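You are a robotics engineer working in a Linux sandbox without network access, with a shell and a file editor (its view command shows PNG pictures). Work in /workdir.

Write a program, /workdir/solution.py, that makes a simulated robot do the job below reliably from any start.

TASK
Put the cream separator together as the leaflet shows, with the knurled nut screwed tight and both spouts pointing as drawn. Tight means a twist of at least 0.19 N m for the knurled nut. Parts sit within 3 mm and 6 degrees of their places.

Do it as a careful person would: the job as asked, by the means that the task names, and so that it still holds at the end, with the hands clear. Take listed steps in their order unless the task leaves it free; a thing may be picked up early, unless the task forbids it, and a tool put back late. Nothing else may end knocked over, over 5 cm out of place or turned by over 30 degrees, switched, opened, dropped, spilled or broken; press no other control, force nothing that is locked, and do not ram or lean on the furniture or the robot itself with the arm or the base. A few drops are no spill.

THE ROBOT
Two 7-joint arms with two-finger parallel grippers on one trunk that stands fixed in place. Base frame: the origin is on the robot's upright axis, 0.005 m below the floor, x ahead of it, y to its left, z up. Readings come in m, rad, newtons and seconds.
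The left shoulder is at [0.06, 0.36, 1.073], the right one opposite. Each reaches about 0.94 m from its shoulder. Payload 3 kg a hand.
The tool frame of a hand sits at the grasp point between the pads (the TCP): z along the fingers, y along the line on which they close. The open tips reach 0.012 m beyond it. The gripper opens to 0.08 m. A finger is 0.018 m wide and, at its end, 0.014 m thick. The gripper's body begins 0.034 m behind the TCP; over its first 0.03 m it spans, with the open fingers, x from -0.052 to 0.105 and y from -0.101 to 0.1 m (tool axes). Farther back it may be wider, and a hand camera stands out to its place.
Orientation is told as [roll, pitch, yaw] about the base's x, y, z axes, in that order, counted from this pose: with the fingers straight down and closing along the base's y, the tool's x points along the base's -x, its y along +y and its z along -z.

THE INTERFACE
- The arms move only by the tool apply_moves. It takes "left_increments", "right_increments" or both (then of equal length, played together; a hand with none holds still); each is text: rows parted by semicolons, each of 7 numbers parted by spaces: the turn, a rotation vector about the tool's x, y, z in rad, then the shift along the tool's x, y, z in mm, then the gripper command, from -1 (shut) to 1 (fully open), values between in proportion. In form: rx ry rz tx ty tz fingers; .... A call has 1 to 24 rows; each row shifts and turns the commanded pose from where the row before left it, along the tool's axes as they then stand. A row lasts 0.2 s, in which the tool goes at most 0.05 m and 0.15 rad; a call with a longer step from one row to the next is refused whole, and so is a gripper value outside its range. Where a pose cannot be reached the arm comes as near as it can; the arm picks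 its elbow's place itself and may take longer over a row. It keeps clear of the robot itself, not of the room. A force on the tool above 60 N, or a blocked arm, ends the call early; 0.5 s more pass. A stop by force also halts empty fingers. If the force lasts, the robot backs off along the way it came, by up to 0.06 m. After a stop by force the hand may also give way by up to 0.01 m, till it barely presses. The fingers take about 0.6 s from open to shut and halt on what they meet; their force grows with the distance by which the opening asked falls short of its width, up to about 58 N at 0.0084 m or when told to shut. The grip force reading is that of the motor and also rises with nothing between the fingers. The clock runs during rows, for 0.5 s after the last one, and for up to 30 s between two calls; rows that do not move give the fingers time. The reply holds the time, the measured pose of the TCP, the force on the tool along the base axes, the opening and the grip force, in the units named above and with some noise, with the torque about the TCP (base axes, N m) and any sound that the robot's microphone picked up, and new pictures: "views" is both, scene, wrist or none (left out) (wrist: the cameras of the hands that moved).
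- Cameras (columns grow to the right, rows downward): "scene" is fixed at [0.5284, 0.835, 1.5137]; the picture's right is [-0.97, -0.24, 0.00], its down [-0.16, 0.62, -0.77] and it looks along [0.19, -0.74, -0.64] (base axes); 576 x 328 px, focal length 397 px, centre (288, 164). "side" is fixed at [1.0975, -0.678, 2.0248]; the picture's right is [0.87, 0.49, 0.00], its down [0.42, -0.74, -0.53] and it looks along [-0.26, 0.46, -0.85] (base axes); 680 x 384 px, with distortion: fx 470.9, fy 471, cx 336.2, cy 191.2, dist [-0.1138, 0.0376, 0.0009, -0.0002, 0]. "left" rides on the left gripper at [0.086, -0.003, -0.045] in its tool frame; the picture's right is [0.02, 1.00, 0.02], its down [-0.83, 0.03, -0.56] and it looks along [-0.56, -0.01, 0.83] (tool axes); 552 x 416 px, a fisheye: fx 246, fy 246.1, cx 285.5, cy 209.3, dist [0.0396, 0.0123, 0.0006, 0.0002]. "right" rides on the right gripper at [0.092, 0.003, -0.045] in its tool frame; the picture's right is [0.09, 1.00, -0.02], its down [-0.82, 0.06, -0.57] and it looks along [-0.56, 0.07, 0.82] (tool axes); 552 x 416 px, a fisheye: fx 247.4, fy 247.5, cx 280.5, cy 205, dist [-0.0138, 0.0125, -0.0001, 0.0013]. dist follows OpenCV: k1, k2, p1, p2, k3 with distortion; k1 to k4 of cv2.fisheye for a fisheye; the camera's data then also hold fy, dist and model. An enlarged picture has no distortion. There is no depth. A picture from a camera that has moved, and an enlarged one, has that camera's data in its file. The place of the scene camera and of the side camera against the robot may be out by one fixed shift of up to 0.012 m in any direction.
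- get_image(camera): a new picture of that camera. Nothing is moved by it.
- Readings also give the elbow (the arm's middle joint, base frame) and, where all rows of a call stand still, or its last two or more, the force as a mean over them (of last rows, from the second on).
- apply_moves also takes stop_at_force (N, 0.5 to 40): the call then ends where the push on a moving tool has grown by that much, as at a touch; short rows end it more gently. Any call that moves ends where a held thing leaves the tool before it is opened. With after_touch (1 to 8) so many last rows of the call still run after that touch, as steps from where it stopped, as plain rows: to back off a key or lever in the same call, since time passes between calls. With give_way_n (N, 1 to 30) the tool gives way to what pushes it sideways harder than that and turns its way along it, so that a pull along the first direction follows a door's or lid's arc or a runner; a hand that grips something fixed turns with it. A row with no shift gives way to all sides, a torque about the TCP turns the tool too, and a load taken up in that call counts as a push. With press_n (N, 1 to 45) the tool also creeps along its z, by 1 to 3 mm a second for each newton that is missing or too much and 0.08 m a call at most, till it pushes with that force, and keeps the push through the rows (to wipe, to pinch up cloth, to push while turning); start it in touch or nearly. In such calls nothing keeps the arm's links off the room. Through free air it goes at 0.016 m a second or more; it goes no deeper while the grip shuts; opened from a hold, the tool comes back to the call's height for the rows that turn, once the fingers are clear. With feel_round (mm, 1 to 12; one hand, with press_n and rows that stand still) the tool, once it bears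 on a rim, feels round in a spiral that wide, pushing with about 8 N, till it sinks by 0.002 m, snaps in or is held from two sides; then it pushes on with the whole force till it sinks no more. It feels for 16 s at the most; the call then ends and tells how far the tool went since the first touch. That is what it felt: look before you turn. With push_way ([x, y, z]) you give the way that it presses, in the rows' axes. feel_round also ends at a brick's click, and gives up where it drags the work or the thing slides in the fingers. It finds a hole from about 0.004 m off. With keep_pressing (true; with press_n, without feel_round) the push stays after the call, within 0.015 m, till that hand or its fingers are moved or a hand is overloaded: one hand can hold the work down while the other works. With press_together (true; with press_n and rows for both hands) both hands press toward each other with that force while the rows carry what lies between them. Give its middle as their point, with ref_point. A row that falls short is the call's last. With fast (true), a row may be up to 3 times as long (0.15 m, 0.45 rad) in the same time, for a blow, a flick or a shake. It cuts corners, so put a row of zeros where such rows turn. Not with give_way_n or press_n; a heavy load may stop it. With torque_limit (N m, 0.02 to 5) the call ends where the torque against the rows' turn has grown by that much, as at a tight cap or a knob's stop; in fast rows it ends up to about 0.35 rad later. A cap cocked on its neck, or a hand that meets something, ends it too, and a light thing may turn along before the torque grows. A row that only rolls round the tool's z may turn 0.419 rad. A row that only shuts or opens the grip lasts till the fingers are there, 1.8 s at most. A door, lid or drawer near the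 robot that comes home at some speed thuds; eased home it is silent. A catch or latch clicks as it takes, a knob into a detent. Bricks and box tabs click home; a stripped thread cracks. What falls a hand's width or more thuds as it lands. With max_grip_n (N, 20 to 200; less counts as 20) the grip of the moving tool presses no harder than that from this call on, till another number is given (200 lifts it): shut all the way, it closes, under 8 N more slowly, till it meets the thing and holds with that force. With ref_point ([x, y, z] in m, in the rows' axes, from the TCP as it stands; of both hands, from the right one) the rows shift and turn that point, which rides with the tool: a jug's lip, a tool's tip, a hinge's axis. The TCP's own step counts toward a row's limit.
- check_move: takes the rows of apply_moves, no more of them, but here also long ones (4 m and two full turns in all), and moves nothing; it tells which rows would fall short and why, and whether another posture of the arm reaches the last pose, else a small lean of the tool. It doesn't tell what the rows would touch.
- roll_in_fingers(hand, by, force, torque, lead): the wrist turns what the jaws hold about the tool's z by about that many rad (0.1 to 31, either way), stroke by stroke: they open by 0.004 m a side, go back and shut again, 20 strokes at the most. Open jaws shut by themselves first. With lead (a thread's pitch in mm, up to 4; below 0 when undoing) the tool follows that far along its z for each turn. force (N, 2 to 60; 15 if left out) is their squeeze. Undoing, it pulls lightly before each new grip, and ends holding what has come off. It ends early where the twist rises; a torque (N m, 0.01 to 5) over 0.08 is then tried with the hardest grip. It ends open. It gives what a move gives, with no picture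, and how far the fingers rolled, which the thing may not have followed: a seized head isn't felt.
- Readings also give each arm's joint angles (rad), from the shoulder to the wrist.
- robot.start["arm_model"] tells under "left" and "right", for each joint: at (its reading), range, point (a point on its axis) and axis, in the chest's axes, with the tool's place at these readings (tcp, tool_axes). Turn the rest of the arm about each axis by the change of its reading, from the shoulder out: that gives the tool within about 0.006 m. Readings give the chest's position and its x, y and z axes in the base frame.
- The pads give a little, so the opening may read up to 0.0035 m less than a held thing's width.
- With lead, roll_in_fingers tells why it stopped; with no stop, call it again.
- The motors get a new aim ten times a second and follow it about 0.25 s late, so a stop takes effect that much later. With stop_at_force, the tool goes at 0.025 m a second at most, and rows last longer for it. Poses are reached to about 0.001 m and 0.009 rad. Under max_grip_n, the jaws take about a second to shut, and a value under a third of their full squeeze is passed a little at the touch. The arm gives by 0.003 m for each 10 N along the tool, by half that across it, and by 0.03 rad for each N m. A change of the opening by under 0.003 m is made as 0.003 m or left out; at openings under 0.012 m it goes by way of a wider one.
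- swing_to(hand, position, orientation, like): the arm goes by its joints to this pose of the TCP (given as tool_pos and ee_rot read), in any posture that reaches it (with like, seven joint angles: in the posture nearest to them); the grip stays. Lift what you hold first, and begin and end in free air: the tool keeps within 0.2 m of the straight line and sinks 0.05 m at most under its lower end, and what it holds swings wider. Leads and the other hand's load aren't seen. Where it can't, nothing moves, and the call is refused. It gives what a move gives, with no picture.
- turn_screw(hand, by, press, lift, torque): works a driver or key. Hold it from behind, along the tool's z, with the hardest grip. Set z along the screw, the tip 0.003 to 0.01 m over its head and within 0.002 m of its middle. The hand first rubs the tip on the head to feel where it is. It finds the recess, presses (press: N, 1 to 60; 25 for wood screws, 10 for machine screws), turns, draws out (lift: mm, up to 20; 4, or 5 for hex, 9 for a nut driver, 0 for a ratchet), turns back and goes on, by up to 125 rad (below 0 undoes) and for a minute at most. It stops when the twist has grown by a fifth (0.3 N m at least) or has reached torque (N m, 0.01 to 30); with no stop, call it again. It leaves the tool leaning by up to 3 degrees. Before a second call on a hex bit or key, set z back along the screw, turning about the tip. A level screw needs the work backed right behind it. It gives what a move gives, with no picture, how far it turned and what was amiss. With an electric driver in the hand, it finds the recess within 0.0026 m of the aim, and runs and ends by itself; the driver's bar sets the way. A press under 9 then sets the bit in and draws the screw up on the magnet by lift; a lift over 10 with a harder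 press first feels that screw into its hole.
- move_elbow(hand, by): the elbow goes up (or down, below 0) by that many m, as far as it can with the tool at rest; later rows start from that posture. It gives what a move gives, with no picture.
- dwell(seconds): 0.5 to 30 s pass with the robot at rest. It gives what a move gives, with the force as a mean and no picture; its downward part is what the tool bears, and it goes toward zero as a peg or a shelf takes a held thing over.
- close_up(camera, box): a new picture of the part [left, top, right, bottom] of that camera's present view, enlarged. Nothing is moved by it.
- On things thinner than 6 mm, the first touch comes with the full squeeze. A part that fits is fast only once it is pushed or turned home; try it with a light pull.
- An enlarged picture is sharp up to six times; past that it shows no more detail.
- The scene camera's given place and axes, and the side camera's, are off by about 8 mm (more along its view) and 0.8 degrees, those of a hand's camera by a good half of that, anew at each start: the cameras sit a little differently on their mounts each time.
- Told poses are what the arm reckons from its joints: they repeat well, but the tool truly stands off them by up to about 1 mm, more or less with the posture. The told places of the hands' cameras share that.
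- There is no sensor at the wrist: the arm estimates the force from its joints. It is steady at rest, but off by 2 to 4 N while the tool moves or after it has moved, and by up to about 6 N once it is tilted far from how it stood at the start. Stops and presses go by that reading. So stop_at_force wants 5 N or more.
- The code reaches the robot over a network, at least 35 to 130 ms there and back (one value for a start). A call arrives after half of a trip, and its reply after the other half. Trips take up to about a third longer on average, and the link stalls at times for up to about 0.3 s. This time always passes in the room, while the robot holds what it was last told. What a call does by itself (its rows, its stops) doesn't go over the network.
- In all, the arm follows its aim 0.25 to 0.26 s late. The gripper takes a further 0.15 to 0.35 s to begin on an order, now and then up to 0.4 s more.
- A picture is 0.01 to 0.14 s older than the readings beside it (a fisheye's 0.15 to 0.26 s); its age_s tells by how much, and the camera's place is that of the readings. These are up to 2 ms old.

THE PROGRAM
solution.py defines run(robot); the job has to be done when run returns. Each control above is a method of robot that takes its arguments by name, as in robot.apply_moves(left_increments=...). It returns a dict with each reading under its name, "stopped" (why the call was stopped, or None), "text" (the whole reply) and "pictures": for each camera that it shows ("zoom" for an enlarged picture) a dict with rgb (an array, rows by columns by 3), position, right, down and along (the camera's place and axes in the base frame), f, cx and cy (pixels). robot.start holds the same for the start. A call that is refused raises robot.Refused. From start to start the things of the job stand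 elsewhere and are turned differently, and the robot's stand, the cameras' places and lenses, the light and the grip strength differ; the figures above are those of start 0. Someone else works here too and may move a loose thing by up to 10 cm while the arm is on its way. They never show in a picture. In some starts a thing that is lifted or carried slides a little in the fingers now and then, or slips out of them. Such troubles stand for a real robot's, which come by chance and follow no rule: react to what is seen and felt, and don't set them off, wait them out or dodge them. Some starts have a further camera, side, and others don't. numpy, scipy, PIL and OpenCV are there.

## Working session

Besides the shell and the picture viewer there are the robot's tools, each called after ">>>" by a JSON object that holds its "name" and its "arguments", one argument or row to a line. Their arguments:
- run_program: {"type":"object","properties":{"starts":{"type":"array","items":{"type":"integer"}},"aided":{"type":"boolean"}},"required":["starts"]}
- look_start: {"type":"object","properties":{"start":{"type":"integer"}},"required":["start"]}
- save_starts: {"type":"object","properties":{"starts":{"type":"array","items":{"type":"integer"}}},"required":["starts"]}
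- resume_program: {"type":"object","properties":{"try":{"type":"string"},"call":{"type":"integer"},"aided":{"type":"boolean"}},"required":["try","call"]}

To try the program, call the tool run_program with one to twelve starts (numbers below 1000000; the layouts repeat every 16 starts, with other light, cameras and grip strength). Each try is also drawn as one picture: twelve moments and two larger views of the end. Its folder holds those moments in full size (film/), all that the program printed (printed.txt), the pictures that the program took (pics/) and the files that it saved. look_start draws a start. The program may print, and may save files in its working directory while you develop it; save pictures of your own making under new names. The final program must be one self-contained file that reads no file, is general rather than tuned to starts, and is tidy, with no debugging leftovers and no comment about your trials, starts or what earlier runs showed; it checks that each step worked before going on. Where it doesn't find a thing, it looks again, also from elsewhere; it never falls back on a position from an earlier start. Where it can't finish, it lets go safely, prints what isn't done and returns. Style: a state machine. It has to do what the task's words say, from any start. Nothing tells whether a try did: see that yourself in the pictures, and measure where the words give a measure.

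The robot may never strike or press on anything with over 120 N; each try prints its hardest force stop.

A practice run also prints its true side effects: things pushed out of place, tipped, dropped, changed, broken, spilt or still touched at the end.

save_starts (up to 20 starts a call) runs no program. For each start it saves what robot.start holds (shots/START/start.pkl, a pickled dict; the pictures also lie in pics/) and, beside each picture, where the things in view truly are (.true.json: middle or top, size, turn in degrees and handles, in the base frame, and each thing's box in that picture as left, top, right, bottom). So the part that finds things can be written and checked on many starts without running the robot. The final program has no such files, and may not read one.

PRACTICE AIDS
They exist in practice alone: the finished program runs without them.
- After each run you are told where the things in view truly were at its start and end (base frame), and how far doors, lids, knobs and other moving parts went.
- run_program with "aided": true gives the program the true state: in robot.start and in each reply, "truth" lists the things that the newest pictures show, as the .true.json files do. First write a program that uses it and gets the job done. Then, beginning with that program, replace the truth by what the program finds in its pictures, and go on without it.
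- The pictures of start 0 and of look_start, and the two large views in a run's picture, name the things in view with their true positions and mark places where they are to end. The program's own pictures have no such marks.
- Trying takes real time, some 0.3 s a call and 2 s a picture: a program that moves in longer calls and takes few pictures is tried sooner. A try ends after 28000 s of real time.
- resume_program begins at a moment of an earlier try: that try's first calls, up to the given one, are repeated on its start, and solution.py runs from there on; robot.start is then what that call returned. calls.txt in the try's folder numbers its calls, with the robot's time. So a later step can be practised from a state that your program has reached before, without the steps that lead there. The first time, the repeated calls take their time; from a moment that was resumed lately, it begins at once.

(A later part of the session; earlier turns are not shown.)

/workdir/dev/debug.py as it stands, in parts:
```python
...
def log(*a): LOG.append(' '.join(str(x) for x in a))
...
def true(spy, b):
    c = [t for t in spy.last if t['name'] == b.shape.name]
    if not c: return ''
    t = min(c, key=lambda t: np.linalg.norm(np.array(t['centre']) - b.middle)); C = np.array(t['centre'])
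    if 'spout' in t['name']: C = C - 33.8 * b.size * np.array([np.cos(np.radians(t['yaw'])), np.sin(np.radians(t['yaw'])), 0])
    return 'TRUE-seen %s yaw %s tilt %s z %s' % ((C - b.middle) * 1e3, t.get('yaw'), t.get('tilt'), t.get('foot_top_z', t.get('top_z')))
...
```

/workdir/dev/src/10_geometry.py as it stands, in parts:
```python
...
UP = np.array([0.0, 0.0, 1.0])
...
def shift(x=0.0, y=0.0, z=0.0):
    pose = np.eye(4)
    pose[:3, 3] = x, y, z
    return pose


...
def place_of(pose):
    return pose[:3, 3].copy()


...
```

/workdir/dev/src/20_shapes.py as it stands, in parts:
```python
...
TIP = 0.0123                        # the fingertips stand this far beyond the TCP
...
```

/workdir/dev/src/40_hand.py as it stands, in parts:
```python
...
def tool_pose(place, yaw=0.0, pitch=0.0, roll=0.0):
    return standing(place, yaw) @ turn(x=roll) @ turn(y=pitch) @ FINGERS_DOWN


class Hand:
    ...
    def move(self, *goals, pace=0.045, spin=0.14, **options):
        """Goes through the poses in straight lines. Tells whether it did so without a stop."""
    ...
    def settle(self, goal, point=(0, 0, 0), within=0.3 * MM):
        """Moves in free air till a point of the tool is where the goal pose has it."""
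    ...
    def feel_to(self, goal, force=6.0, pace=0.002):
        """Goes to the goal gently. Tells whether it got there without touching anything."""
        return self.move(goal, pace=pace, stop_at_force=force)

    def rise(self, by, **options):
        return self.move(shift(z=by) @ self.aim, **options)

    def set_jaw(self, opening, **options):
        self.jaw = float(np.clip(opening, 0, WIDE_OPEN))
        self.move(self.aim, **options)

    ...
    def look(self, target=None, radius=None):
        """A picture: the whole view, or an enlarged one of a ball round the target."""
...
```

```bash
cd /workdir/dev && cat src/50_job.py
```

```text
# ---------------------------------------------------------------------------------------------
# The job
# ---------------------------------------------------------------------------------------------

@dataclass(eq=False)
class Step:
    """One picture of the leaflet. Heights are those of the part's foot, in mm over the table."""
    shape: Shape
    onto: Shape                     # the part that centres it
    seat: float
    clear: float                    # above this height it passes over all that is built
    release: float                  # it is let go here; from there it slides home by itself


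STEPS = [
    Step(BOWL, BASE, 72, 88, 72),
    Step(RING, BOWL, 80.4, 146, 90),
    *(Step(DISC, BOWL, 80.4 + 3 * i, 146, 100) for i in range(4)),
    Step(TOP_DISC, BOWL, 92.4, 146, 92.4),
    Step(HOOD, BOWL, 84, 146, 84),
    Step(NUT, BOWL, 134, 146, 134),
    Step(MILK, BASE, 66, 146, 66),
    Step(CREAM, MILK, 112, 146, 112),
    Step(CHAMBER, CREAM, 142, 148, 142),
    Step(FLOAT, CHAMBER, 155.4, 188, 155.4),
    Step(TANK, CHAMBER, 182, 188, 182),
    Step(PLUG, TANK, 186, 261, 186),
]
LEVELS = {DISC: 19, TOP_DISC: 19, RING: 19, NUT: 10, PLUG: 10, HOLDER: 10}  # on the drying board
DRAWN_HEADINGS = {MILK: np.radians(125), CREAM: np.radians(-125), PLUG: np.radians(90)}
USUAL_TABLE = 0.74
PALM = TIP + 0.034                  # room between the fingertips and the gripper's body


@dataclass(eq=False)
class Grip:
    hand: Hand
    tool: np.ndarray                # the tool's pose when the jaws shut
    held: np.ndarray                # the part's pose in the tool frame
    opening: float                  # the jaws' opening on the way in and out


class Assembly:
    """The state machine. Each state is a method that returns the next state."""

    def __init__(self, robot):
        self.robot = robot
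        self.hands = [Hand(robot, "right"), Hand(robot, "left")]
        self.hand = self.hands[0]
        self.size, self.table, self.heading = MM, USUAL_TABLE, 0.0
        self.todo = list(STEPS)
        self.built, self.loose, self.fixtures = [], [], []
        self.part = self.grip = None

    def run(self):
        state = self.find_base
        while state:
            state = self.advance(state)

    def advance(self, state):
        return state()

    # ----- Helpers -----

    @property
    def step(self):
        return self.todo[0]

    def obstacles(self, without=None):
        rows = [[0.7, 0.0, 2.0, self.table]]
        for body in self.built + self.loose:
            if body is not without:
                rows += columns(body)
        return np.array(rows + self.fixtures)

    def use(self, hand):
        """Makes this the working hand and gets the other one out of its way."""
        for other in self.hands:
            if other is not hand and apart(other.aim, other.rest) > 0.02:
                self.hand = other
                self.travel(other.rest)
        self.hand = hand

    def travel(self, goal, load=None):
        """Takes the hand to the goal, over everything that stands in between."""
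        hand = self.hand
        points = hand.hull(hand.opening)
        if load is not None:
            points = np.vstack([points, apply(self.grip.held, body_points(load))])
        obstacles = self.obstacles(load)
        way = hand.way_to(goal)
        heights = []
        for tool in way:
            beside, above = gaps(apply(tool, points), obstacles)
            heights.append(tool[2, 3] + max(0.0, 0.02 - above[beside < 0.02].min()))
        heights = np.array(heights)
        index = np.arange(len(way))
        heights = (heights - 0.03 * np.maximum(abs(index[:, None] - index) - 1, 0)).max(1)
        way = [shift(z=z - tool[2, 3]) @ tool for tool, z in zip(way, heights)]
        if not hand.move(*way, goal):
            raise Setback(f"the {hand.side} arm was stopped on its way")

    def seat_pose(self, hand, height, heading=0.0):
        return standing(place_of(hand.base.pose) + UP * height * self.size, heading)

    # ----- Getting to know the scene -----

    def find_base(self):
        self.use(self.hands[0])
        hand = self.hand
        for y in (-0.05, -0.25, 0.12):
            spot = np.array([0.72, y, self.table])
            self.travel(hand.viewpoint(spot, 0.52, 0.0, 0.2))
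            view = hand.look(spot, 0.27)
            found = [body for size in np.arange(0.88, 1.13, 0.04) * MM
                     for body in candidates(view, Body(BASE, standing(spot), size), 0.3, 1)]
            best = max(found, key=lambda body: body.match, default=None)
            if best and best.match > 0.4:
                self.built, self.size = [best], best.size
                return self.measure_base
        raise Setback("the separator's base wasn't found")

    def measure_base(self):
        """Each hand views the base from several sides and touches its rim."""
        for hand in self.hands:
            self.use(hand)
            base = self.built[0]
            views, sightings = [], []
            for yaw, pitch, distance in ((0, 0.3, 0.34), (1.3, 0, 0.21), (0.7, -0.3, 0.3),
                                         (0, 0, 0.17), (-0.7, -0.3, 0.3), (-1.3, 0, 0.21)):
                target = apply(base.drawing, UP * 55)
                poses = [hand.viewpoint(target, distance + 0.1 * back, hand.bearing(target) + yaw * (1 - back),
                                        pitch - back) for back in np.arange(0, 0.7, 0.05)]
                self.travel(next((tool for tool in poses if hand.strain(tool) < 0.8), poses[-1]))
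                view = hand.look(target, 0.025 + 0.25 * distance)
                sizes = base.size * (1 + steps(0.06 if views else 0.12, 0.02))
                seen = search(view, [Body(BASE, base.pose, size) for size in sizes], 0.025)
                seen = refine([view], seen, UPRIGHT)
                if seen.match > 0.4:
                    base = base if views else seen
                    views.append(view)
                    sightings.append(seen)
            if len(views) < 4:
                raise Setback("the base wasn't seen well enough")
            size_leeway = 0.05 if hand is self.hands[0] else 0.0002
            base = base if hand is self.hands[0] else self.built[0]
            _, base, _ = calibrate(views, sightings, hand.told_mount, base, [0.01] * 3 + [size_leeway])
            rim = self.touch_rim(base)
            base.pose[2, 3] = rim - 72 * base.size
            hand.mount, base, error = calibrate(views, sightings, hand.told_mount, base,
                                                [0.01, 0.01, 0, size_leeway])
            base.pose[2, 3] = rim - 72 * base.size
            if error > 2:
                raise Setback("the views of the base don't agree")
            for view in views:
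                view.eye = view.tool @ hand.mount
            if hand is self.hands[0]:
                bolts = best_heading(views, Body(BOLTS, base.pose, base.size), np.pi / 2)
                bolts = refine(views, bolts, (0.0005, 0.0005, 0.0005, 0, 0, 0.1))
                self.heading, self.table = heading_of(bolts.pose), base.pose[2, 3]
            hand.base, self.built, self.size = base, [base], base.size
        return self.survey

    def touch_rim(self, base):
        """The height of the base's rim, felt with the shut fingertips."""
        hand = self.hand
        toward = standing(apply(base.drawing, UP * 72), hand.bearing(place_of(base.pose)))
        spot = apply(toward, (-52 * base.size - 0.006, 0, TIP))
        tool = tool_pose(spot, heading_of(toward) - hand.outward * np.pi / 2)
        hand.jaw = 0.0
        self.travel(shift(z=0.02) @ tool)
        for _ in range(3):
            touched = not hand.feel_to(shift(z=-0.008) @ tool)
            if not touched or hand.pose[2, 3] < spot[2] + 0.006:
                break
        height = hand.pose[2, 3] - TIP
        hand.rise(0.04)
        hand.jaw = WIDE_OPEN
        if not touched:
            raise Setback("the base's rim wasn't felt")
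        return height

    def survey(self):
        """Looks the table over and notes where each loose part lies."""
        wanted = [step.shape for step in self.todo] + [HOLDER]
        found = []
        for hand in sorted(self.hands, key=lambda hand: hand is not self.hand):
            self.use(hand)
            for x, y, pitch in ((0.6, 0.15, 0.35), (0.86, 0.15, 0.05), (0.86, 0.45, 0.05), (0.6, 0.45, 0.35)):
                spot = np.array([x, y * hand.outward - 0.02, self.table])
                self.travel(hand.viewpoint(spot + UP * 0.03, 0.48, 0.0, pitch))
                view = hand.look(spot + UP * 0.03, 0.21)
                for shape in dict.fromkeys(wanted):
                    guess = Body(shape, standing(spot + UP * LEVELS.get(shape, 0) * self.size), self.size)
                    found += candidates(view, guess, 0.22, wanted.count(shape) + 1, self.built)
        self.loose = []
        for body in sorted(found, key=lambda body: -body.match):
            free = all(apart(body.pose, other.pose) > 0.7 * (body.radius + other.radius)
                       for other in self.loose + self.built)
            if body.shape in wanted and body.match > 0.35 and free:
                wanted.remove(body.shape)
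                self.loose.append(body)
        return self.choose

    # ----- Taking a part -----

    def grips(self, hand, part):
        """Ways to take a standing part, each with a cost."""
        shape, size = part.shape, part.size
        opening = min(WIDE_OPEN, shape.grip_width * size + 0.016)
        leans = {RING: 0.0, DISC: 0.15, NUT: 0.0}.get(shape, 0.75)
        for yaw in np.radians(np.arange(0, 360, 7.5)):
            if shape is PLUG:
                if abs(wrapped(yaw, np.pi)) > 0.01:
                    continue
                yaw += heading_of(part.pose)
            centre = standing(apply(part.drawing, UP * shape.grip_z), yaw)
            if shape.grip_radius:
                for side, lean in product((-1, 1), np.arange(0, 0.31, 0.05)):
                    if shape.period and abs(wrapped(yaw + side * np.pi / 2 - heading_of(part.pose))) < 0.55:
                        continue
                    wall = centre @ shift(y=side * shape.grip_radius * size)
                    fingers = shift(z=TIP) @ FINGERS_DOWN
                    yield 8 * lean, Grip(hand, wall @ turn(x=-side * lean) @ fingers,
                                         inverse(wall @ fingers) @ part.pose, opening)
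            else:
                for lean in steps(leans, 0.075):
                    height = TIP * np.cos(lean) + 0.008 * abs(np.sin(lean))
                    tool = centre @ shift(z=height) @ turn(y=lean) @ FINGERS_DOWN
                    yield 3 * abs(lean), Grip(hand, tool, inverse(tool) @ part.pose, opening)

    def best_heading_for(self, grip):
        """The heading at which the held part is best put on, and what that costs."""
        hand, step = grip.hand, self.step
        drawn = self.heading + DRAWN_HEADINGS.get(step.shape, 0.0)
        options = []
        for off in np.radians(np.arange(-180, 180, 15)):
            tools = [self.seat_pose(hand, height, drawn + off) @ inverse(grip.held)
                     for height in (step.release, step.clear + 30)]
            cost = max(hand.strain(tool) for tool in tools)
            if cost < np.inf:
                cost += 0.1 * abs(hand.twist(tools[0]) - hand.twist(grip.tool))
                if step.shape.period and abs(wrapped(off, step.shape.period)) > 0.01:
                    cost += 2 + abs(wrapped(off, step.shape.period))
            options.append((cost, drawn + off))
        return min(options)

    def plan_grip(self, part, hands):
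        obstacles = self.obstacles(part)
        options = [(cost + max(hand.strain(grip.tool), hand.strain(shift(z=0.1) @ grip.tool))
                    + 0.2 * (hand is not self.hand), grip)
                   for hand in hands for cost, grip in self.grips(hand, part)]
        best, least = None, np.inf
        for cost, grip in sorted(options, key=lambda option: option[0]):
            if cost >= least:
                break
            room = clearance(apply(grip.tool, grip.hand.hull(grip.opening)), obstacles)
            if room < 0.003:
                continue
            cost += 0.02 / min(room, 0.03)
            if cost < least:
                cost += self.best_heading_for(grip)[0]
            if cost < least:
                best, least = grip, cost
        return least, best

    def choose(self):
        if not self.todo:
            return self.finish
        parts = [body for body in self.loose if body.shape is self.step.shape]
        if not parts:
            raise Setback(f"the {self.step.shape.name} wasn't found")
        self.part = min(parts, key=lambda body: apart(body.pose, self.built[0].pose))
        _, self.grip = self.plan_grip(self.part, self.hands)
        if self.grip is None:
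            raise Setback(f"there is no room to grip the {self.part.shape.name}")
        return self.approach

    def sight(self, body, span):
        """Looks at a standing body and gives the view with the body as found in it."""
        view = self.hand.look(body.middle, 0.8 * body.shape.extent * body.size + span + 0.005)
        others = [other for other in self.built + self.loose
                  if other is not self.part and apart(other.pose, body.pose) < 0.2]
        seen = search(view, spun(body, steps(0.1 if body.shape.period else 0, 0.05)), span, others)
        return view, refine([view], seen, (0.01, 0.01, 0.0002, 0, 0, 0.1), others), others

    def approach(self):
        part, grip = self.part, self.grip
        hand = grip.hand
        self.use(hand)
        hand.jaw = WIDE_OPEN
        over = part.top + TIP - grip.tool[2, 3]
        views = []
        for height, span in ((0.08, 0.02), (0.02, 0.006)):
            goal = shift(z=over + height) @ grip.tool
            if views:
                hand.move(goal)
            else:
                self.travel(goal)
            view, seen, others = self.sight(part, span)
            views.append(view)
            if len(views) > 1:
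                seen = refine(views, seen, (0.01, 0.01, 0.0002, 0, 0, 0.1), others)
            if seen.match < 0.35:
                raise Setback(f"the {part.shape.name} is no longer where it was")
            grip.tool = seen.pose @ inverse(part.pose) @ grip.tool
            part.pose, part.match = seen.pose, seen.match
        return self.take

    def take(self):
        part, grip, hand = self.part, self.grip, self.hand
        width = part.shape.grip_width * part.size
        hand.jaw = grip.opening
        hand.settle(shift(z=part.top + TIP + 0.004 - grip.tool[2, 3]) @ grip.tool)
        if not (hand.feel_to(grip.tool, 8, 0.005) or hand.feel_to(grip.tool, 8)):
            raise Setback(f"the fingers met something on the way to the {part.shape.name}")
        if part.shape is RING:
            hand.set_jaw(width - 0.002)
        else:
            hand.set_jaw(0, max_grip_n=200 if part.shape.grip_radius else 40)
        if abs(hand.opening - width + 0.001) > 0.004:
            raise Setback(f"the {part.shape.name} isn't between the fingers")
        self.loose.remove(part)
        if part.shape in (DISC, TOP_DISC, RING):
            self.fixtures.append([*part.pose[:2, 3], *((0.038, part.pose[2, 3]) if part.shape is RING
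                                                       else (0.015, part.pose[2, 3] + 0.02))])
        hand.rise(0.03, pace=0.01)
        return self.carry

    # ----- Putting it on -----

    def carry(self):
        _, heading = self.best_heading_for(self.grip)
        self.goal = self.seat_pose(self.hand, 0, heading)
        self.travel(self.goal @ shift(z=self.step.clear * self.size + 0.03) @ inverse(self.grip.held), self.part)
        return self.line_up

    def line_up(self):
        part, grip, hand, step = self.part, self.grip, self.hand, self.step
        part.pose = hand.pose @ grip.held
        if part.shape.grip_radius:
            view = hand.look()
        else:
            view = hand.look(part.middle, part.shape.extent * part.size + 0.012)
        part.pose = view.tool @ grip.held
        seen = search(view, [part], 0.008, axes=view.eye[:3, :3])
        seen = refine([view], seen, ANY_WAY)
        if seen.match < 0.3:
            raise Setback(f"the {part.shape.name} isn't seen in the hand")
        part.pose, part.match = seen.pose, seen.match
        grip.held = inverse(view.tool) @ seen.pose
        onto = next(body for body in self.built if body.shape is step.onto)
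        others = [part] + [body for body in self.built if body is not onto]
        view = hand.look(onto.middle, 0.8 * onto.shape.extent * onto.size + 0.012)
        seen = refine([view], search(view, [onto], 0.003, others), ON_ITS_LEVEL, others)
        if seen.match > 0.3:
            self.goal[:2, 3] = seen.pose[:2, 3]
        self.target = seen
        return self.lower

    def lower(self):
        part, grip, hand, step = self.part, self.grip, self.hand, self.step

        def tool_at(height):
            return self.goal @ shift(z=height) @ inverse(grip.held)

        def height():
            return (hand.pose @ grip.held)[2, 3] - self.goal[2, 3]

        hand.settle(tool_at(step.clear * self.size + 0.003), place_of(grip.held))
        end = step.release * self.size
        if part.shape in (RING, DISC):
            end = max(end, 146 * self.size - PALM + 0.003 + (TIP - grip.held[2, 3]))
            hand.feel_to(tool_at(end), pace=0.004)
            hand.settle(tool_at(end), place_of(grip.held))
        elif part.shape is NUT:
            hand.feel_to(tool_at(end))
            return self.screw
        else:
            for attempt in range(5):
                hand.feel_to(tool_at(end - 0.002), pace=0.003)
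                if height() < end + 0.0015:
                    break
                hand.rise(0.003)
                if part.shape is BOWL:
                    self.goal = self.goal @ turn(z=0.27)
                    hand.move(tool_at(height()))
        return self.let_go

    def screw(self):
        self.robot.roll_in_fingers(hand=self.hand.side, by=6.0, force=20, torque=0.25, lead=1.5)
        return None

    def let_go(self):
        self.hand.set_jaw(self.grip.opening)
        self.hand.rise(0.06, pace=0.02)
        return self.check

    def check(self):
        hand, part, step = self.hand, self.part, self.step
        hand.set_jaw(WIDE_OPEN)
        part.pose = self.goal @ shift(z=step.seat * self.size)
        view, seen, others = self.sight(part, 0.006)
        seen = refine([view], seen, ANY_WAY, others)
        self.seen = seen
        self.built.append(part)
        self.todo.pop(0)
        return self.choose

    def finish(self):
        self.travel(self.hand.rest)


def run(robot):
    Assembly(robot).run()
```

```bash
cd /workdir/dev && cat debug.py build.py sub.py mont.py; cat ../runs/010_start0/log.txt | tail -90; ls ../runs/010_start0 ../runs/010_start0/pics
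```

```text
# ======================= development layer =======================
import pickle, time, traceback
np.set_printoptions(suppress=True, precision=1, linewidth=200)
LOG = []
def log(*a): LOG.append(' '.join(str(x) for x in a))
class Spy:
    def __init__(s, robot): s.r = robot; s.start = robot.start; s.Refused = robot.Refused; s.n = 0; s.truth = list(robot.start.get('truth') or []); s.last = []; s.clock = 0
    def __getattr__(s, name):
        def call(**kw):
            s.n += 1
            r = getattr(s.r, name)(**kw)
            s.clock = r.get('clock', s.clock)
            if r.get('pictures'): s.last = r.get('truth') or []
            extra = [l for l in r['text'].split('\n') if not l.startswith(('clock', 'left_', 'right_', 'chest', 'left joints', 'right joints')) and 'of its own' not in l and l.strip()]
            side = kw.get('hand') or ('left' if 'left_increments' in kw else 'right' if 'right_increments' in kw else None)
            opts = {k: v for k, v in kw.items() if 'increments' not in k}
            if side and (extra or opts or VERBOSE):
                log('      #%d %s' % (s.n, name if name != 'apply_moves' else ''), opts, np.array(r[side + '_tool_pos']) * 1e3, 'F', r[side + '_wrist_force'], 'Tz', r[side + '_torque'][2], 'o', r[side + '_opening'], r[side + '_grip_force'],
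                    ' | '.join(extra).replace('the force on the tool changed by as much as was asked; the commanded pose now lies on the row\'s line, as far along as the tool got', 'touch'))
            elif extra and name == 'dwell': log('      #%d dwell' % s.n, extra)
            return r
        return call
def desc(b): return '%s %s h%.1f t%.1f m%.2f' % (b.shape.name, place_of(b.pose) * 1e3, np.degrees(heading_of(b.pose)), np.degrees(tilt_of(b.pose)), b.match)
def true(spy, b):
    c = [t for t in spy.last if t['name'] == b.shape.name]
    if not c: return ''
    t = min(c, key=lambda t: np.linalg.norm(np.array(t['centre']) - b.middle)); C = np.array(t['centre'])
    if 'spout' in t['name']: C = C - 33.8 * b.size * np.array([np.cos(np.radians(t['yaw'])), np.sin(np.radians(t['yaw'])), 0])
    return 'TRUE-seen %s yaw %s tilt %s z %s' % ((C - b.middle) * 1e3, t.get('yaw'), t.get('tilt'), t.get('foot_top_z', t.get('top_z')))
VIEWS = []; SNAPS = {}; CUR = {}
_look = Hand.look
def look(self, *a, **k):
    v = _look(self, *a, **k); job = CUR['job']
    v.rec = dict(n=self.robot.n, picture=dict(v.picture, rgb=None), tool=v.tool, mount=self.mount, opening=v.opening, side=self.side, state=CUR['state'], truth=self.robot.last, size=job.size, table=job.table, fits=[],
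                 built=[(b.shape.name, b.pose.copy()) for b in job.built], part=job.part and (job.part.shape.name, job.part.pose.copy()), held=job.grip and job.grip.held.copy())
    VIEWS.append(v.rec); return v
Hand.look = look
_refine = refine
def refine(views, body, leeway, others=(), *a, **k):
    b = _refine(views, body, leeway, others, *a, **k)
    for v in views:
        if hasattr(v, 'rec'): v.rec['fits'].append((b.shape.name, b.pose.copy(), b.size, b.match, [(o.shape.name, o.pose.copy()) for o in others]))
    if CUR['state'] not in ('survey', 'find_base', 'look_around'): log('    fit#%d' % CUR['job'].robot.n, len(views), desc(b), true(CUR['job'].robot, b))
    return b
_cal = calibrate
def calibrate(views, sightings, mount, base, leeway):
    m, b, e = _cal(views, sightings, mount, base, leeway)
    log('    cal', place_of(inverse(mount) @ m) * 1e3, turn_of(inverse(mount) @ m) * 1e3, place_of(b.pose) * 1e3, 's %.4f err %.2f' % (b.size * 1e3, e)); return m, b, e
ALL = {s.name: s for s in globals().copy().values() if isinstance(s, Shape)}
class P(pickle.Pickler):
    def persistent_id(s, o):
        if isinstance(o, Shape): return ('shape', o.name)
        if isinstance(o, Step): return ('step', STEPS.index(o))
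        if isinstance(o, Spy): return ('spy', 0)
        if isinstance(o, np.ndarray) and o.size > 50000: return ('arr', o.shape)
def run(robot):
    import io, base64
    spy = Spy(robot); t0 = time.time()
    if RESUME:
        class U(pickle.Unpickler):
            def persistent_load(s, k): return ALL[k[1]] if k[0] == 'shape' else STEPS[k[1]] if k[0] == 'step' else spy if k[0] == 'spy' else np.zeros(k[1], np.uint8) if k[0] == 'arr' else globals()[k[1]]
        job, name, spy.n = U(io.BytesIO(base64.b64decode(RESUME))).load()
    else:
        job = Assembly(spy); name = None
        T = {t['name']: t for t in spy.truth}
        if 'drying board' in T: log('true scale %.3f table %.3f' % (T['drying board']['size'][0] / .3, T['drying board']['foot_top_z'][0]))
    CUR['job'] = job
    adv = Assembly.advance
    class P2(P):
        def persistent_id(s, o): return ('cls', o.__name__) if isinstance(o, type) and globals().get(o.__name__) is o else P.persistent_id(s, o)
    def advance(self, state):
        CUR['state'] = state.__name__
        f = io.BytesIO(); P2(f).dump((self, state.__name__, spy.n)); SNAPS.setdefault(spy.n, f.getvalue())
        if STOP and eval(STOP, globals(), dict(job=self, state=state.__name__, done=len(STEPS) - len(self.todo))): return None
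        log('@%d t%.0f r%.0f %s %s %s' % (spy.n, spy.clock, time.time() - t0, state.__name__, self.todo[0].shape.name if self.todo else '', self.hand.side))
        nxt = adv(self, state)
        if state.__name__ in ('survey', 'look_around'):
            spy.last, keep = spy.truth, spy.last
            for b in self.loose: log('    ', desc(b), true(spy, b))
        if state.__name__ == 'find_base' and self.built: log('    ', desc(self.built[0]), self.size)
        if state.__name__ == 'measure_base': log('    heading %.1f' % np.degrees(self.heading))
        if state.__name__ == 'choose' and self.grip and self.todo:
            g = self.grip; l, y = lean_and_yaw(g.tool)
            log('    grip', g.hand.side, 'yaw %.0f lean %.2f reach %.3f room %.3f' % (np.degrees(y), np.linalg.norm(l), g.hand.spare_reach(g.tool), clearance(apply(g.tool, g.hand.hull(g.opening)), self.obstacles(self.part)[1:])))
        if state.__name__ == 'take': CUR['held'] = self.grip.held.copy()
        if state.__name__ == 'line_up' and 'held' in CUR:
            log('    in hand: shift', (place_of(self.grip.held) - place_of(CUR['held'])) * 1e3, 'turn', np.degrees(turn_of(self.grip.held @ inverse(CUR['held']))))
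        return nxt
    Assembly.advance = advance
    import builtins
    globals()['print'] = lambda *a, **k: (log('PRINT', *a), builtins.print(*a, **k))
    try:
        if 'experiment' in globals(): CUR['state'] = 'exp'; experiment(job, spy)
        elif name:
            state = getattr(job, name)
            while state: state = job.advance(state)
        else: job.run()
    except Exception: log(traceback.format_exc()); builtins.print(traceback.format_exc()[-700:])
    builtins.print('done %d, real %.0f s' % (len(STEPS) - len(job.todo), time.time() - t0))
    open('log.txt', 'w').write('\n'.join(LOG) + '\n'); pickle.dump(VIEWS, open('views.pkl', 'wb')); pickle.dump(SNAPS, open('snaps.pkl', 'wb'))
"""build.py [final] [stop=EXPR] [resume=RUNDIR:CALL] [exp=FILE] [verbose]"""
import sys,glob,pickle,base64
A=dict((a.split('=',1)+[1])[:2] for a in sys.argv[1:])
s=''.join(open(f).read() for f in sorted(glob.glob('/workdir/dev/src/*.py')))
if 'final' not in A:
    res=None
    if 'resume' in A:
        d,n=A['resume'].split(':'); res=base64.b64encode(pickle.load(open(f'/workdir/runs/{d}/snaps.pkl','rb'))[int(n)]).decode()
    s+=f"\nSTOP={A.get('stop')!r}\nRESUME={res!r}\nVERBOSE={'verbose' in A}\n"+open('/workdir/dev/debug.py').read()
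    if 'exp' in A: s+=open(A['exp']).read()
compile(s,'solution.py','exec'); open('/workdir/solution.py','w').write(s)
def sub(f,a,b,n=1):
    import glob
    f=glob.glob('/workdir/dev/src/%s*'%f)[0] if f[0].isdigit() else f
    s=open(f).read(); assert s.count(a)>=1,('missing',a); assert n==0 or s.count(a)==n,('count',s.count(a),a); open(f,'w').write(s.replace(a,b))
import cv2,numpy as np,glob,sys
def mont(ims,cols=3,size=552,out='/workdir/dev/a.png',tags=None):
    o=[]
    for i,im in enumerate(ims):
        k=size/max(im.shape[:2]); im=cv2.resize(im,None,fx=k,fy=k,interpolation=cv2.INTER_AREA if k<1 else cv2.INTER_CUBIC)
        c=np.zeros((size,size,3),np.uint8); c[:im.shape[0],:im.shape[1]]=im[:size,:size]
        if tags: cv2.putText(c,str(tags[i]),(4,14),0,0.5,(0,255,255),1)
        o.append(c)
    while len(o)%cols: o.append(o[0]*0)
    cv2.imwrite(out,np.vstack([np.hstack(o[i:i+cols]) for i in range(0,len(o),cols)]))
if __name__=='__main__':
    d=glob.glob(f'/workdir/runs/{sys.argv[1]}_*')[0]
    fs=sorted(glob.glob(d+'/pics/*zoom*.png'))
    idx=eval(sys.argv[2]); cols=int(sys.argv[3]) if len(sys.argv)>3 else 3; size=int(sys.argv[4]) if len(sys.argv)>4 else 552
    print(len(fs)); idx=[i for i in idx if i<len(fs)]
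    mont([cv2.imread(fs[i])[::-1,::-1].copy() for i in idx],cols,size,tags=[f'{i} '+fs[i].split('/')[-1] for i in idx])
true scale 0.997 table 0.745
@0 t0 r0 find_base bowl bottom right
     base [729.5   3.2 739.5] h0.0 t0.0 m0.71 0.001
@4 t8 r7 measure_base bowl bottom right
    fit#7 1 base [726.1   4.3 738.3] h0.0 t0.0 m0.71 
    fit#10 1 base [718.8   1.2 739.1] h0.0 t0.0 m0.67 
    fit#13 1 base [722.5   6.1 740.5] h0.0 t0.0 m0.62 
    fit#16 1 base [727.4   4.1 739. ] h0.0 t0.0 m0.63 
    fit#19 1 base [738.2   0.5 736.3] h0.0 t0.0 m0.59 
    fit#22 1 base [732.6  -3.3 739.1] h0.0 t0.0 m0.65 
    cal [-3.6 -0.9 -7.3] [ 3.  -4.6 -1. ] [725.1  -3.  745.1] s 0.9946 err 0.54
      #25  {'stop_at_force': 6.0} [674.7 -30.1 828.7] F [1.6, -1.3, 2.1] Tz 0.27 o 0.0 44.5 stopped in row 13 (right hand): touch
    cal [-3.6 -1.1 -7.2] [ 3.  -4.6 -0.9] [725.1  -3.  744.8] s 0.9952 err 0.54
    fit#26 6 bolt heads [725.1  -3.8 744.9] h-1.6 t0.0 m0.52 
    fit#32 1 base [725.    0.  748.4] h0.0 t0.0 m0.74 
    fit#35 1 base [721.7  -3.2 747.1] h0.0 t0.0 m0.67 
    fit#38 1 base [722.   -0.9 746.8] h0.0 t0.0 m0.63 
    fit#41 1 base [724.1   0.5 747.4] h0.0 t0.0 m0.65 
    fit#44 1 base [727.    1.1 747.2] h0.0 t0.0 m0.66 
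    fit#47 1 base [728.3  -1.  747.2] h0.0 t0.0 m0.67 
    cal [-2.3  2.2  2.7] [ 4.3 -1.4  1.1] [725.4  -3.1 745.6] s 0.9953 err 0.57
      #49  {'stop_at_force': 6.0} [675.8  24.  829.3] F [2.4, -0.9, 1.8] Tz -0.1 o 0.0 44.0 stopped in row 13 (left hand): touch
    cal [-2.3  2.   2.9] [ 4.4 -1.4  1.2] [725.4  -3.1 745.3] s 0.9954 err 0.58
    heading -1.6
@50 t82 r62 survey bowl bottom left
     cone disc [ 591.1 -430.9  763.9] h0.0 t0.0 m0.85 TRUE-seen [-0.1 -0.1  0.1] yaw -45.0 tilt 0 z [0.764, 0.78]
     knurled nut [ 677.7 -378.4  754.7] h0.0 t0.0 m0.84 TRUE-seen [-0.7  0.4  0.4] yaw 103.0 tilt 0 z [0.755, 0.767]
     cone disc [ 606.5 -281.9  763.8] h0.0 t0.0 m0.82 TRUE-seen [ 0.5 -0.1  0.2] yaw -16.0 tilt 0 z [0.764, 0.78]
     top disc [ 686.2 -215.8  763.7] h0.0 t0.0 m0.81 TRUE-seen [-0.2 -0.2 -0.1] yaw -99.0 tilt 0 z [0.764, 0.793]
     float [577.1 173.4 744.9] h0.0 t0.0 m0.81 TRUE-seen [0.9 0.6 0.2] yaw -109.0 tilt 0 z [0.745, 0.775]
     cone disc [ 615.  -207.7  763.7] h0.0 t0.0 m0.81 TRUE-seen [ 0.  -0.3  0.3] yaw -163.0 tilt 0 z [0.764, 0.78]
     bowl bottom [596.2  47.2 744.7] h0.0 t0.0 m0.80 TRUE-seen [-0.2 -0.2  0.5] yaw -91.0 tilt 0 z [0.745, 0.819]
     float chamber [855.4  61.5 745.9] h0.0 t0.0 m0.80 TRUE-seen [ 0.6 -0.5 -0.8] yaw -142.0 tilt 0 z [0.745, 0.791]
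     cone disc [ 598.2 -356.   763.8] h0.0 t0.0 m0.77 TRUE-seen [ 0.8 -1.   0.2] yaw -140.0 tilt 0 z [0.764, 0.78]
     cream spout [ 877.4 -325.7  745.2] h75.2 t0.0 m0.76 TRUE-seen [ 0.9 -0.8 -0.1] yaw 75.0 tilt 0 z [0.745, 0.781]
     milk spout [636.9 348.9 746. ] h-95.8 t0.0 m0.76 TRUE-seen [-0.5 -0.3 -0.9] yaw -94.0 tilt 0 z [0.745, 0.797]
     bowl hood [ 840.  -152.3  745.1] h0.0 t0.0 m0.73 TRUE-seen [-0.   0.3  0. ] yaw -92.0 tilt 0 z [0.745, 0.795]
     milk tank [849.3 412.  745.7] h0.0 t0.0 m0.71 TRUE-seen [-0.3 -0.  -0.6] yaw -86.0 tilt 0 z [0.745, 0.823]
     rubber ring [ 678.7 -289.   763.7] h0.0 t0.0 m0.68 TRUE-seen [-0.7 -1.   0.5] yaw None tilt None z 0.768
     tap plug [ 647.4 -452.5  754.7] h46.3 t0.0 m0.66 TRUE-seen [ 0.6 -0.5  0.5] yaw -130.0 tilt 0 z [0.755, 0.837]
     plug holder [ 664.8 -441.4  754.8] h0.0 t0.0 m0.39 
@75 t126 r103 choose bowl bottom right
    grip right yaw 0 lean 0.00 reach 0.125 room 0.030
@75 t126 r104 approach bowl bottom right
    fit#78 1 bowl bottom [596.1  47.6 744.5] h0.0 t0.0 m0.72 TRUE-seen [-0.1 -0.6  0.7] yaw -91.0 tilt 0 z [0.745, 0.819]
    fit#81 1 bowl bottom [595.9  47.4 744.6] h0.0 t0.0 m0.56 TRUE-seen [ 0.1 -0.4  0.5] yaw -91.0 tilt 0 z [0.745, 0.819]
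    fit#81 2 bowl bottom [596.   47.5 744.5] h0.0 t0.0 m0.61 TRUE-seen [-0.  -0.5  0.7] yaw -91.0 tilt 0 z [0.745, 0.819]
@81 t137 r112 take bowl bottom right
      #86  {'stop_at_force': 8} [596.1  47.9 801.1] F [1.9, -1.5, 2.0] Tz 0.18 o 0.0363 0.1 
      #87  {'max_grip_n': 40} [596.2  47.8 801.2] F [2.0, -1.6, 1.9] Tz 0.12 o 0.0199 34.7 
@88 t146 r118 carry bowl bottom right
@89 t148 r121 line_up bowl bottom right
    fit#91 1 bowl bottom [723.2  -4.  861.3] h-1.9 t1.3 m0.61 TRUE-seen [-0.   0.2  0.9] yaw -93.0 tilt 0 z [0.862, 0.936]
    fit#93 1 base [724.8  -2.9 745.3] h0.0 t0.0 m0.51 
    in hand: shift [ 1.2 -0.2  0.9] turn [-0.1  1.3  0. ]
@93 t150 r124 lower bowl bottom right
      #97  {'stop_at_force': 6.0} [725.   -2.5 873. ] F [1.6, -1.6, 4.1] Tz 0.03 o 0.0199 34.6 
@97 t155 r129 let_go bowl bottom right
@99 t157 r131 check bowl bottom right
    fit#102 1 bowl bottom [725.   -2.7 816.4] h-1.6 t0.0 m0.58 TRUE-seen [ 0.  -0.3  0.8] yaw -93.0 tilt 0 z [0.817, 0.891]
    fit#102 1 bowl bottom [725.   -2.6 815.8] h-1.6 t0.6 m0.69 TRUE-seen [-0.3 -0.3  1.4] yaw -93.0 tilt 0 z [0.817, 0.891]
@102 t160 r133 choose rubber ring right
    grip right yaw 38 lean 0.00 reach 0.172 room 0.016
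@102 t160 r133 approach rubber ring right
    fit#105 1 rubber ring [ 678.2 -289.8  763.6] h0.0 t0.0 m0.81 TRUE-seen [-0.2 -0.2  0.6] yaw None tilt None z 0.768
    fit#108 1 rubber ring [ 678.4 -289.9  763.5] h0.0 t0.0 m0.71 TRUE-seen [-0.4 -0.1  0.7] yaw None tilt None z 0.768
    fit#108 2 rubber ring [ 678.3 -289.8  763.5] h0.0 t0.0 m0.75 TRUE-seen [-0.3 -0.2  0.7] yaw None tilt None z 0.768
@108 t166 r138 take rubber ring right
      #113  {'stop_at_force': 8} [ 679.  -290.1  776.6] F [-0.1, -1.4, 1.5] Tz 0.16 o 0.0747 0.1 
@115 t178 r164 carry rubber ring right
@116 t181 r166 line_up rubber ring right
    fit#118 1 rubber ring [725.2  -6.7 918.3] h28.0 t0.9 m0.06 TRUE-seen [ -49.2 -287.3 -154.1] yaw None tilt None z 0.768
Traceback (most recent call last):
  File "solution.py", line 1331, in run
    else: job.run()
          ~~~~~~~^^
  File "solution.py", line 871, in run
    state = self.advance(state)
  File "solution.py", line 1310, in advance
    nxt = adv(self, state)
  File "solution.py", line 874, in advance
    return state()
  File "solution.py", line 1162, in line_up
    raise Setback(f"the {part.shape.name} isn't seen in the hand")
<run_path>.Setback: the rubber ring isn't seen in the hand

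../runs/010_start0:
calls.txt
film
film.png
log.txt
pics
printed.txt
snaps.pkl
solution.py
views.pkl

../runs/010_start0/pics:
000_left.json
000_left.png
000_right.json
000_right.png
000_scene.json
000_scene.png
000_side.json
000_side.png
005_zoom.json
005_zoom.png
008_zoom.json
008_zoom.png
012_zoom.json
012_zoom.png
015_zoom.json
015_zoom.png
019_zoom.json
019_zoom.png
022_zoom.json
022_zoom.png
026_zoom.json
026_zoom.png
039_zoom.json
039_zoom.png
043_zoom.json
043_zoom.png
046_zoom.json
046_zoom.png
050_zoom.json
050_zoom.png
053_zoom.json
053_zoom.png
057_zoom.json
057_zoom.png
065_zoom.json
065_zoom.png
069_zoom.json
069_zoom.png
073_zoom.json
073_zoom.png
076_zoom.json
076_zoom.png
081_zoom.json
081_zoom.png
085_zoom.json
085_zoom.png
089_zoom.json
089_zoom.png
092_zoom.json
092_zoom.png
096_zoom.json
096_zoom.png
099_zoom.json
099_zoom.png
110_zoom.json
110_zoom.png
113_zoom.json
113_zoom.png
123_zoom.json
123_zoom.png
126_zoom.json
126_zoom.png
129_zoom.json
129_zoom.png
141_zoom.json
141_zoom.png
```

```bash
cd /workdir && python3 -c "
import json
d=json.load(open('shots/0/pics/000_scene.true.json'))
print(type(d))
for t in (d if isinstance(d,list) else d.get('things',d)): print(t)
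"; ls shots/0 shots/0/pics; ls runs
```

```text
<class 'dict'>
{'name': 'bowl bottom', 'centre': [0.596, 0.047, 0.782], 'size': [0.066, 0.066, 0.074], 'yaw': -91.0, 'tilt': 0, 'foot_top_z': [0.745, 0.819], 'box': [326, 166, 351, 197]}
{'name': 'rubber ring', 'centre': [0.678, -0.29, 0.766], 'corners': [[0.696, -0.312, 0.764], [0.7, -0.271, 0.767], [0.663, -0.266, 0.764], [0.655, -0.307, 0.767]], 'top_z': 0.768, 'box': [320, 107, 338, 117]}
{'name': 'cone disc', 'centre': [0.615, -0.208, 0.772], 'size': [0.048, 0.048, 0.016], 'yaw': -163.0, 'tilt': 0, 'foot_top_z': [0.764, 0.78], 'box': [337, 122, 352, 133]}
{'name': 'cone disc', 'centre': [0.607, -0.282, 0.772], 'size': [0.048, 0.048, 0.016], 'yaw': -16.0, 'tilt': 0, 'foot_top_z': [0.764, 0.78], 'box': [343, 110, 357, 120]}
{'name': 'cone disc', 'centre': [0.599, -0.357, 0.772], 'size': [0.048, 0.048, 0.016], 'yaw': -140.0, 'tilt': 0, 'foot_top_z': [0.764, 0.78], 'box': [348, 99, 362, 109]}
{'name': 'cone disc', 'centre': [0.591, -0.431, 0.772], 'size': [0.048, 0.048, 0.016], 'yaw': -45.0, 'tilt': 0, 'foot_top_z': [0.764, 0.78], 'box': [353, 88, 367, 98]}
{'name': 'top disc', 'centre': [0.686, -0.216, 0.778], 'size': [0.048, 0.048, 0.029], 'yaw': -99.0, 'tilt': 0, 'foot_top_z': [0.764, 0.793], 'box': [315, 115, 330, 129]}
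{'name': 'bowl hood', 'centre': [0.84, -0.152, 0.77], 'size': [0.058, 0.058, 0.05], 'yaw': -92.0, 'tilt': 0, 'foot_top_z': [0.745, 0.795], 'box': [263, 118, 281, 140]}
{'name': 'milk spout', 'centre': [0.634, 0.315, 0.771], 'size': [0.183, 0.115, 0.052], 'yaw': -94.0, 'tilt': 0, 'foot_top_z': [0.745, 0.797], 'box': [273, 227, 327, 303]}
{'name': 'cream spout', 'centre': [0.887, -0.294, 0.763], 'size': [0.183, 0.115, 0.036], 'yaw': 75.0, 'tilt': 0, 'foot_top_z': [0.745, 0.781], 'box': [253, 88, 291, 121]}
{'name': 'float chamber', 'centre': [0.856, 0.061, 0.768], 'size': [0.115, 0.115, 0.046], 'yaw': -142.0, 'tilt': 0, 'foot_top_z': [0.745, 0.791], 'box': [224, 153, 267, 192]}
{'name': 'float', 'centre': [0.578, 0.174, 0.76], 'size': [0.052, 0.052, 0.03], 'yaw': -109.0, 'tilt': 0, 'foot_top_z': [0.745, 0.775], 'box': [328, 214, 349, 232]}
{'name': 'milk tank', 'centre': [0.849, 0.412, 0.784], 'size': [0.17, 0.17, 0.078], 'yaw': -86.0, 'tilt': 0, 'foot_top_z': [0.745, 0.823], 'box': [149, 230, 235, 309]}
{'name': 'tap plug', 'centre': [0.648, -0.453, 0.796], 'size': [0.04, 0.019, 0.082], 'yaw': -130.0, 'tilt': 0, 'foot_top_z': [0.755, 0.837], 'box': [341, 70, 351, 92]}
{'name': 'knurled nut', 'centre': [0.677, -0.378, 0.761], 'size': [0.034, 0.034, 0.012], 'yaw': 103.0, 'tilt': 0, 'foot_top_z': [0.755, 0.767], 'box': [329, 96, 338, 104]}
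{'name': 'drying board', 'centre': [0.639, -0.323, 0.763], 'size': [0.299, 0.144, 0.037], 'yaw': -96.0, 'tilt': 0, 'foot_top_z': [0.745, 0.782], 'box': [309, 85, 371, 142]}
shots/0:
pics
start.pkl

shots/0/pics:
000_left.json
000_left.png
000_left.true.json
000_right.json
000_right.png
000_right.true.json
000_scene.json
000_scene.png
000_scene.true.json
000_side.json
000_side.png
000_side.true.json
002_start1
003_start0
004_start0
005_start0
005_start5
006_start0
006_start10
006_start2
006_start5
006_start7
006_start9
007_start0
008_start0
009_start0
010_start0
```

```bash
cd /workdir/dev && python3 mont.py 010 "[24,25,26,27,28,29]" 3 460; sed -n 108,120p ../runs/010_start0/calls.txt | cut -c1-250
```

```text
29
108 166.5 s close_up
109 167.9 s apply_moves
110 168.7 s apply_moves
111 169.4 s apply_moves
112 170.2 s apply_moves
113 171.1 s apply_moves
114 176.7 s apply_moves
115 178.0 s apply_moves
116 181.4 s apply_moves
117 182.4 s dwell
118 182.4 s close_up
```

View /workdir/dev/a.png

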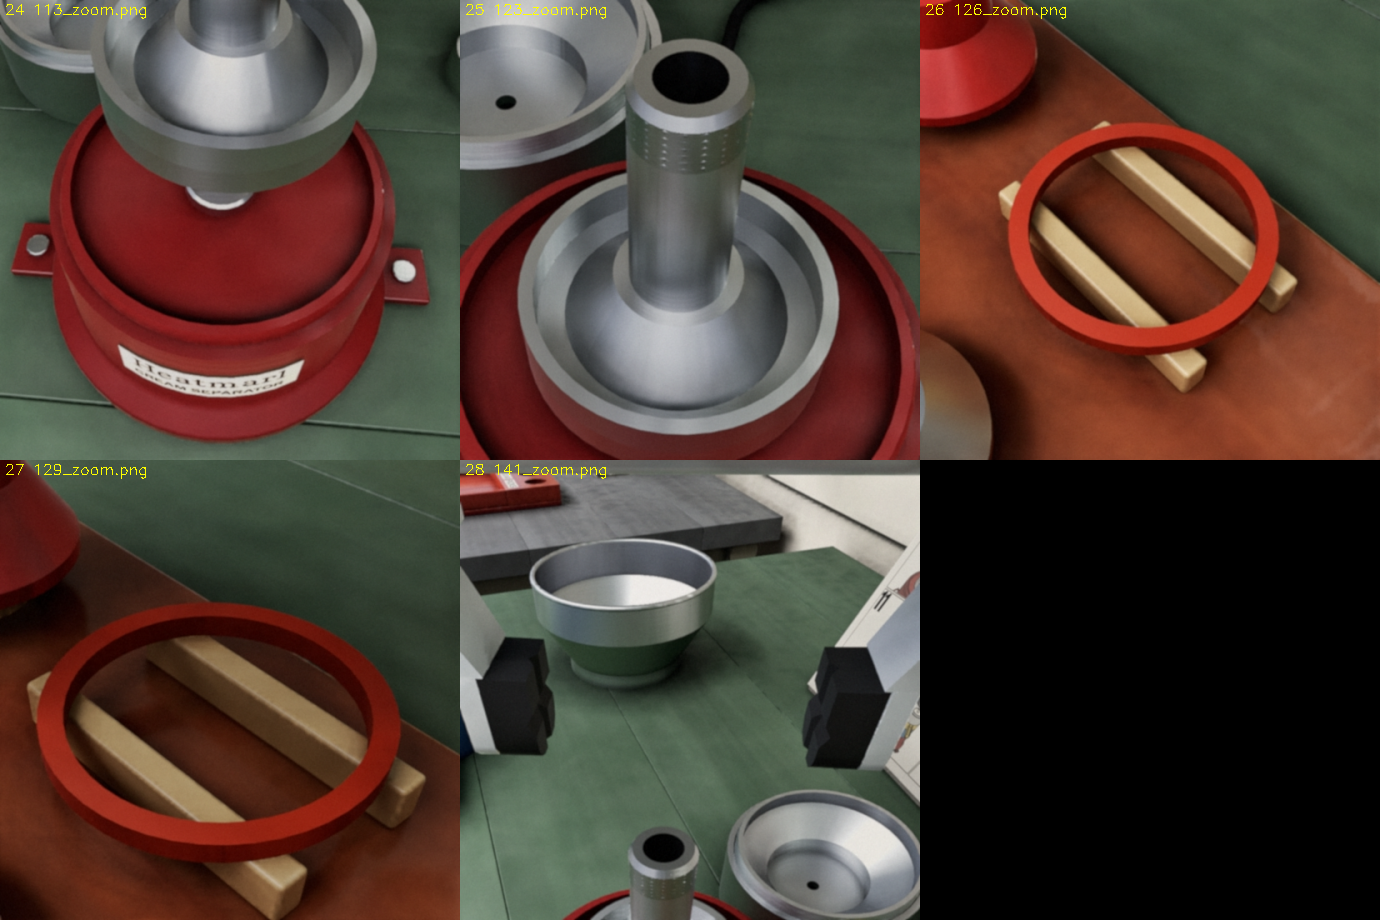

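```bash
cd /workdir/dev && cat > x1.py <<'EOF'
def experiment(job, spy):
    hand, part, grip = job.hand, job.part, job.grip
    def tr():
        for t in spy.last:
            if t['name']=='rubber ring': log('   ring', t['centre'], t['corners'], t['top_z'], 'open', hand.opening, hand.reply['right_grip_force'])
    tool = tool_pose(place_of(part.pose)+UP*(TIP-0.001), np.radians(-6))
    hand.jaw=0.075
    hand.move(shift(z=0.02)@tool, max_grip_n=200)
    hand.settle(shift(z=0.01)@tool)
    hand.feel_to(tool, 8)
    for w in (0.062,0.058,0.055,0.052):
        hand.set_jaw(w)
        hand.look(part.middle,0.045); tr()
    hand.rise(0.02,pace=0.005)
    hand.look(part.middle+UP*0.02,0.045); tr()
    hand.rise(0.04,pace=0.02)
    hand.look(part.middle+UP*0.06,0.045); tr()
EOF
python3 build.py resume=010_start0:108 exp=x1.py verbose
```

```text
(no output)
```

>>> {"name": "resume_program", "arguments": {
  "try": "010_start0",
  "call": 108,
  "aided": true
}}

```text
start 0: the program ran to its end; ended at 187 s after 24 calls; force stops 0; side effects: sep ring is still touched; picture: runs/011_start0/film.png
truly, at the start (base frame, m): bowl bottom middle [0.596, 0.047, 0.782], turned -91.0 degrees; rubber ring middle [0.678, -0.29, 0.766]; cone disc middle [0.615, -0.208, 0.772], turned -163.0 degrees; cone disc middle [0.607, -0.282, 0.772], turned -16.0 degrees; cone disc middle [0.599, -0.357, 0.772], turned -140.0 degrees; cone disc middle [0.591, -0.431, 0.772], turned -45.0 degrees; top disc middle [0.686, -0.216, 0.778], turned -99.0 degrees; bowl hood middle [0.84, -0.152, 0.77], turned -92.0 degrees; milk spout middle [0.634, 0.315, 0.771], turned -94.0 degrees; cream spout middle [0.887, -0.294, 0.763], turned 75.0 degrees; float chamber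 middle [0.856, 0.061, 0.768], turned -142.0 degrees; float middle [0.578, 0.174, 0.76], turned -109.0 degrees; milk tank middle [0.849, 0.412, 0.784], turned -86.0 degrees; tap plug middle [0.648, -0.453, 0.796], turned -130.0 degrees; knurled nut middle [0.677, -0.378, 0.761], turned 103.0 degrees; drying board middle [0.639, -0.323, 0.763], turned -96.0 degrees
truly, at the end (base frame, m): bowl bottom middle [0.725, -0.003, 0.854], turned -93.0 degrees; rubber ring middle [0.678, -0.291, 0.823]; cone disc middle [0.615, -0.208, 0.772], turned -163.0 degrees; cone disc middle [0.607, -0.282, 0.772], turned -16.0 degrees; cone disc middle [0.599, -0.357, 0.772], turned -140.0 degrees; cone disc middle [0.591, -0.431, 0.772], turned -45.0 degrees; top disc middle [0.687, -0.215, 0.778], turned -100.0 degrees; bowl hood middle [0.84, -0.152, 0.77], turned -92.0 degrees; milk spout middle [0.634, 0.315, 0.771], turned -94.0 degrees; cream spout middle [0.887, -0.294, 0.763], turned 75.0 degrees; float chamber middle [0.856, 0.061, 0.768], turned -142.0 degrees; float middle [0.578, 0.174, 0.76], turned -109.0 degrees; milk tank middle [0.849, 0.412, 0.784], turned -86.0 degrees; tap plug middle [0.648, -0.453, 0.796], turned -130.0 degrees; knurled nut middle [0.677, -0.378, 0.761], turned 103.0 degrees; drying board middle [0.639, -0.323, 0.763], turned -96.0 degrees
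done 1, real 30 s
```

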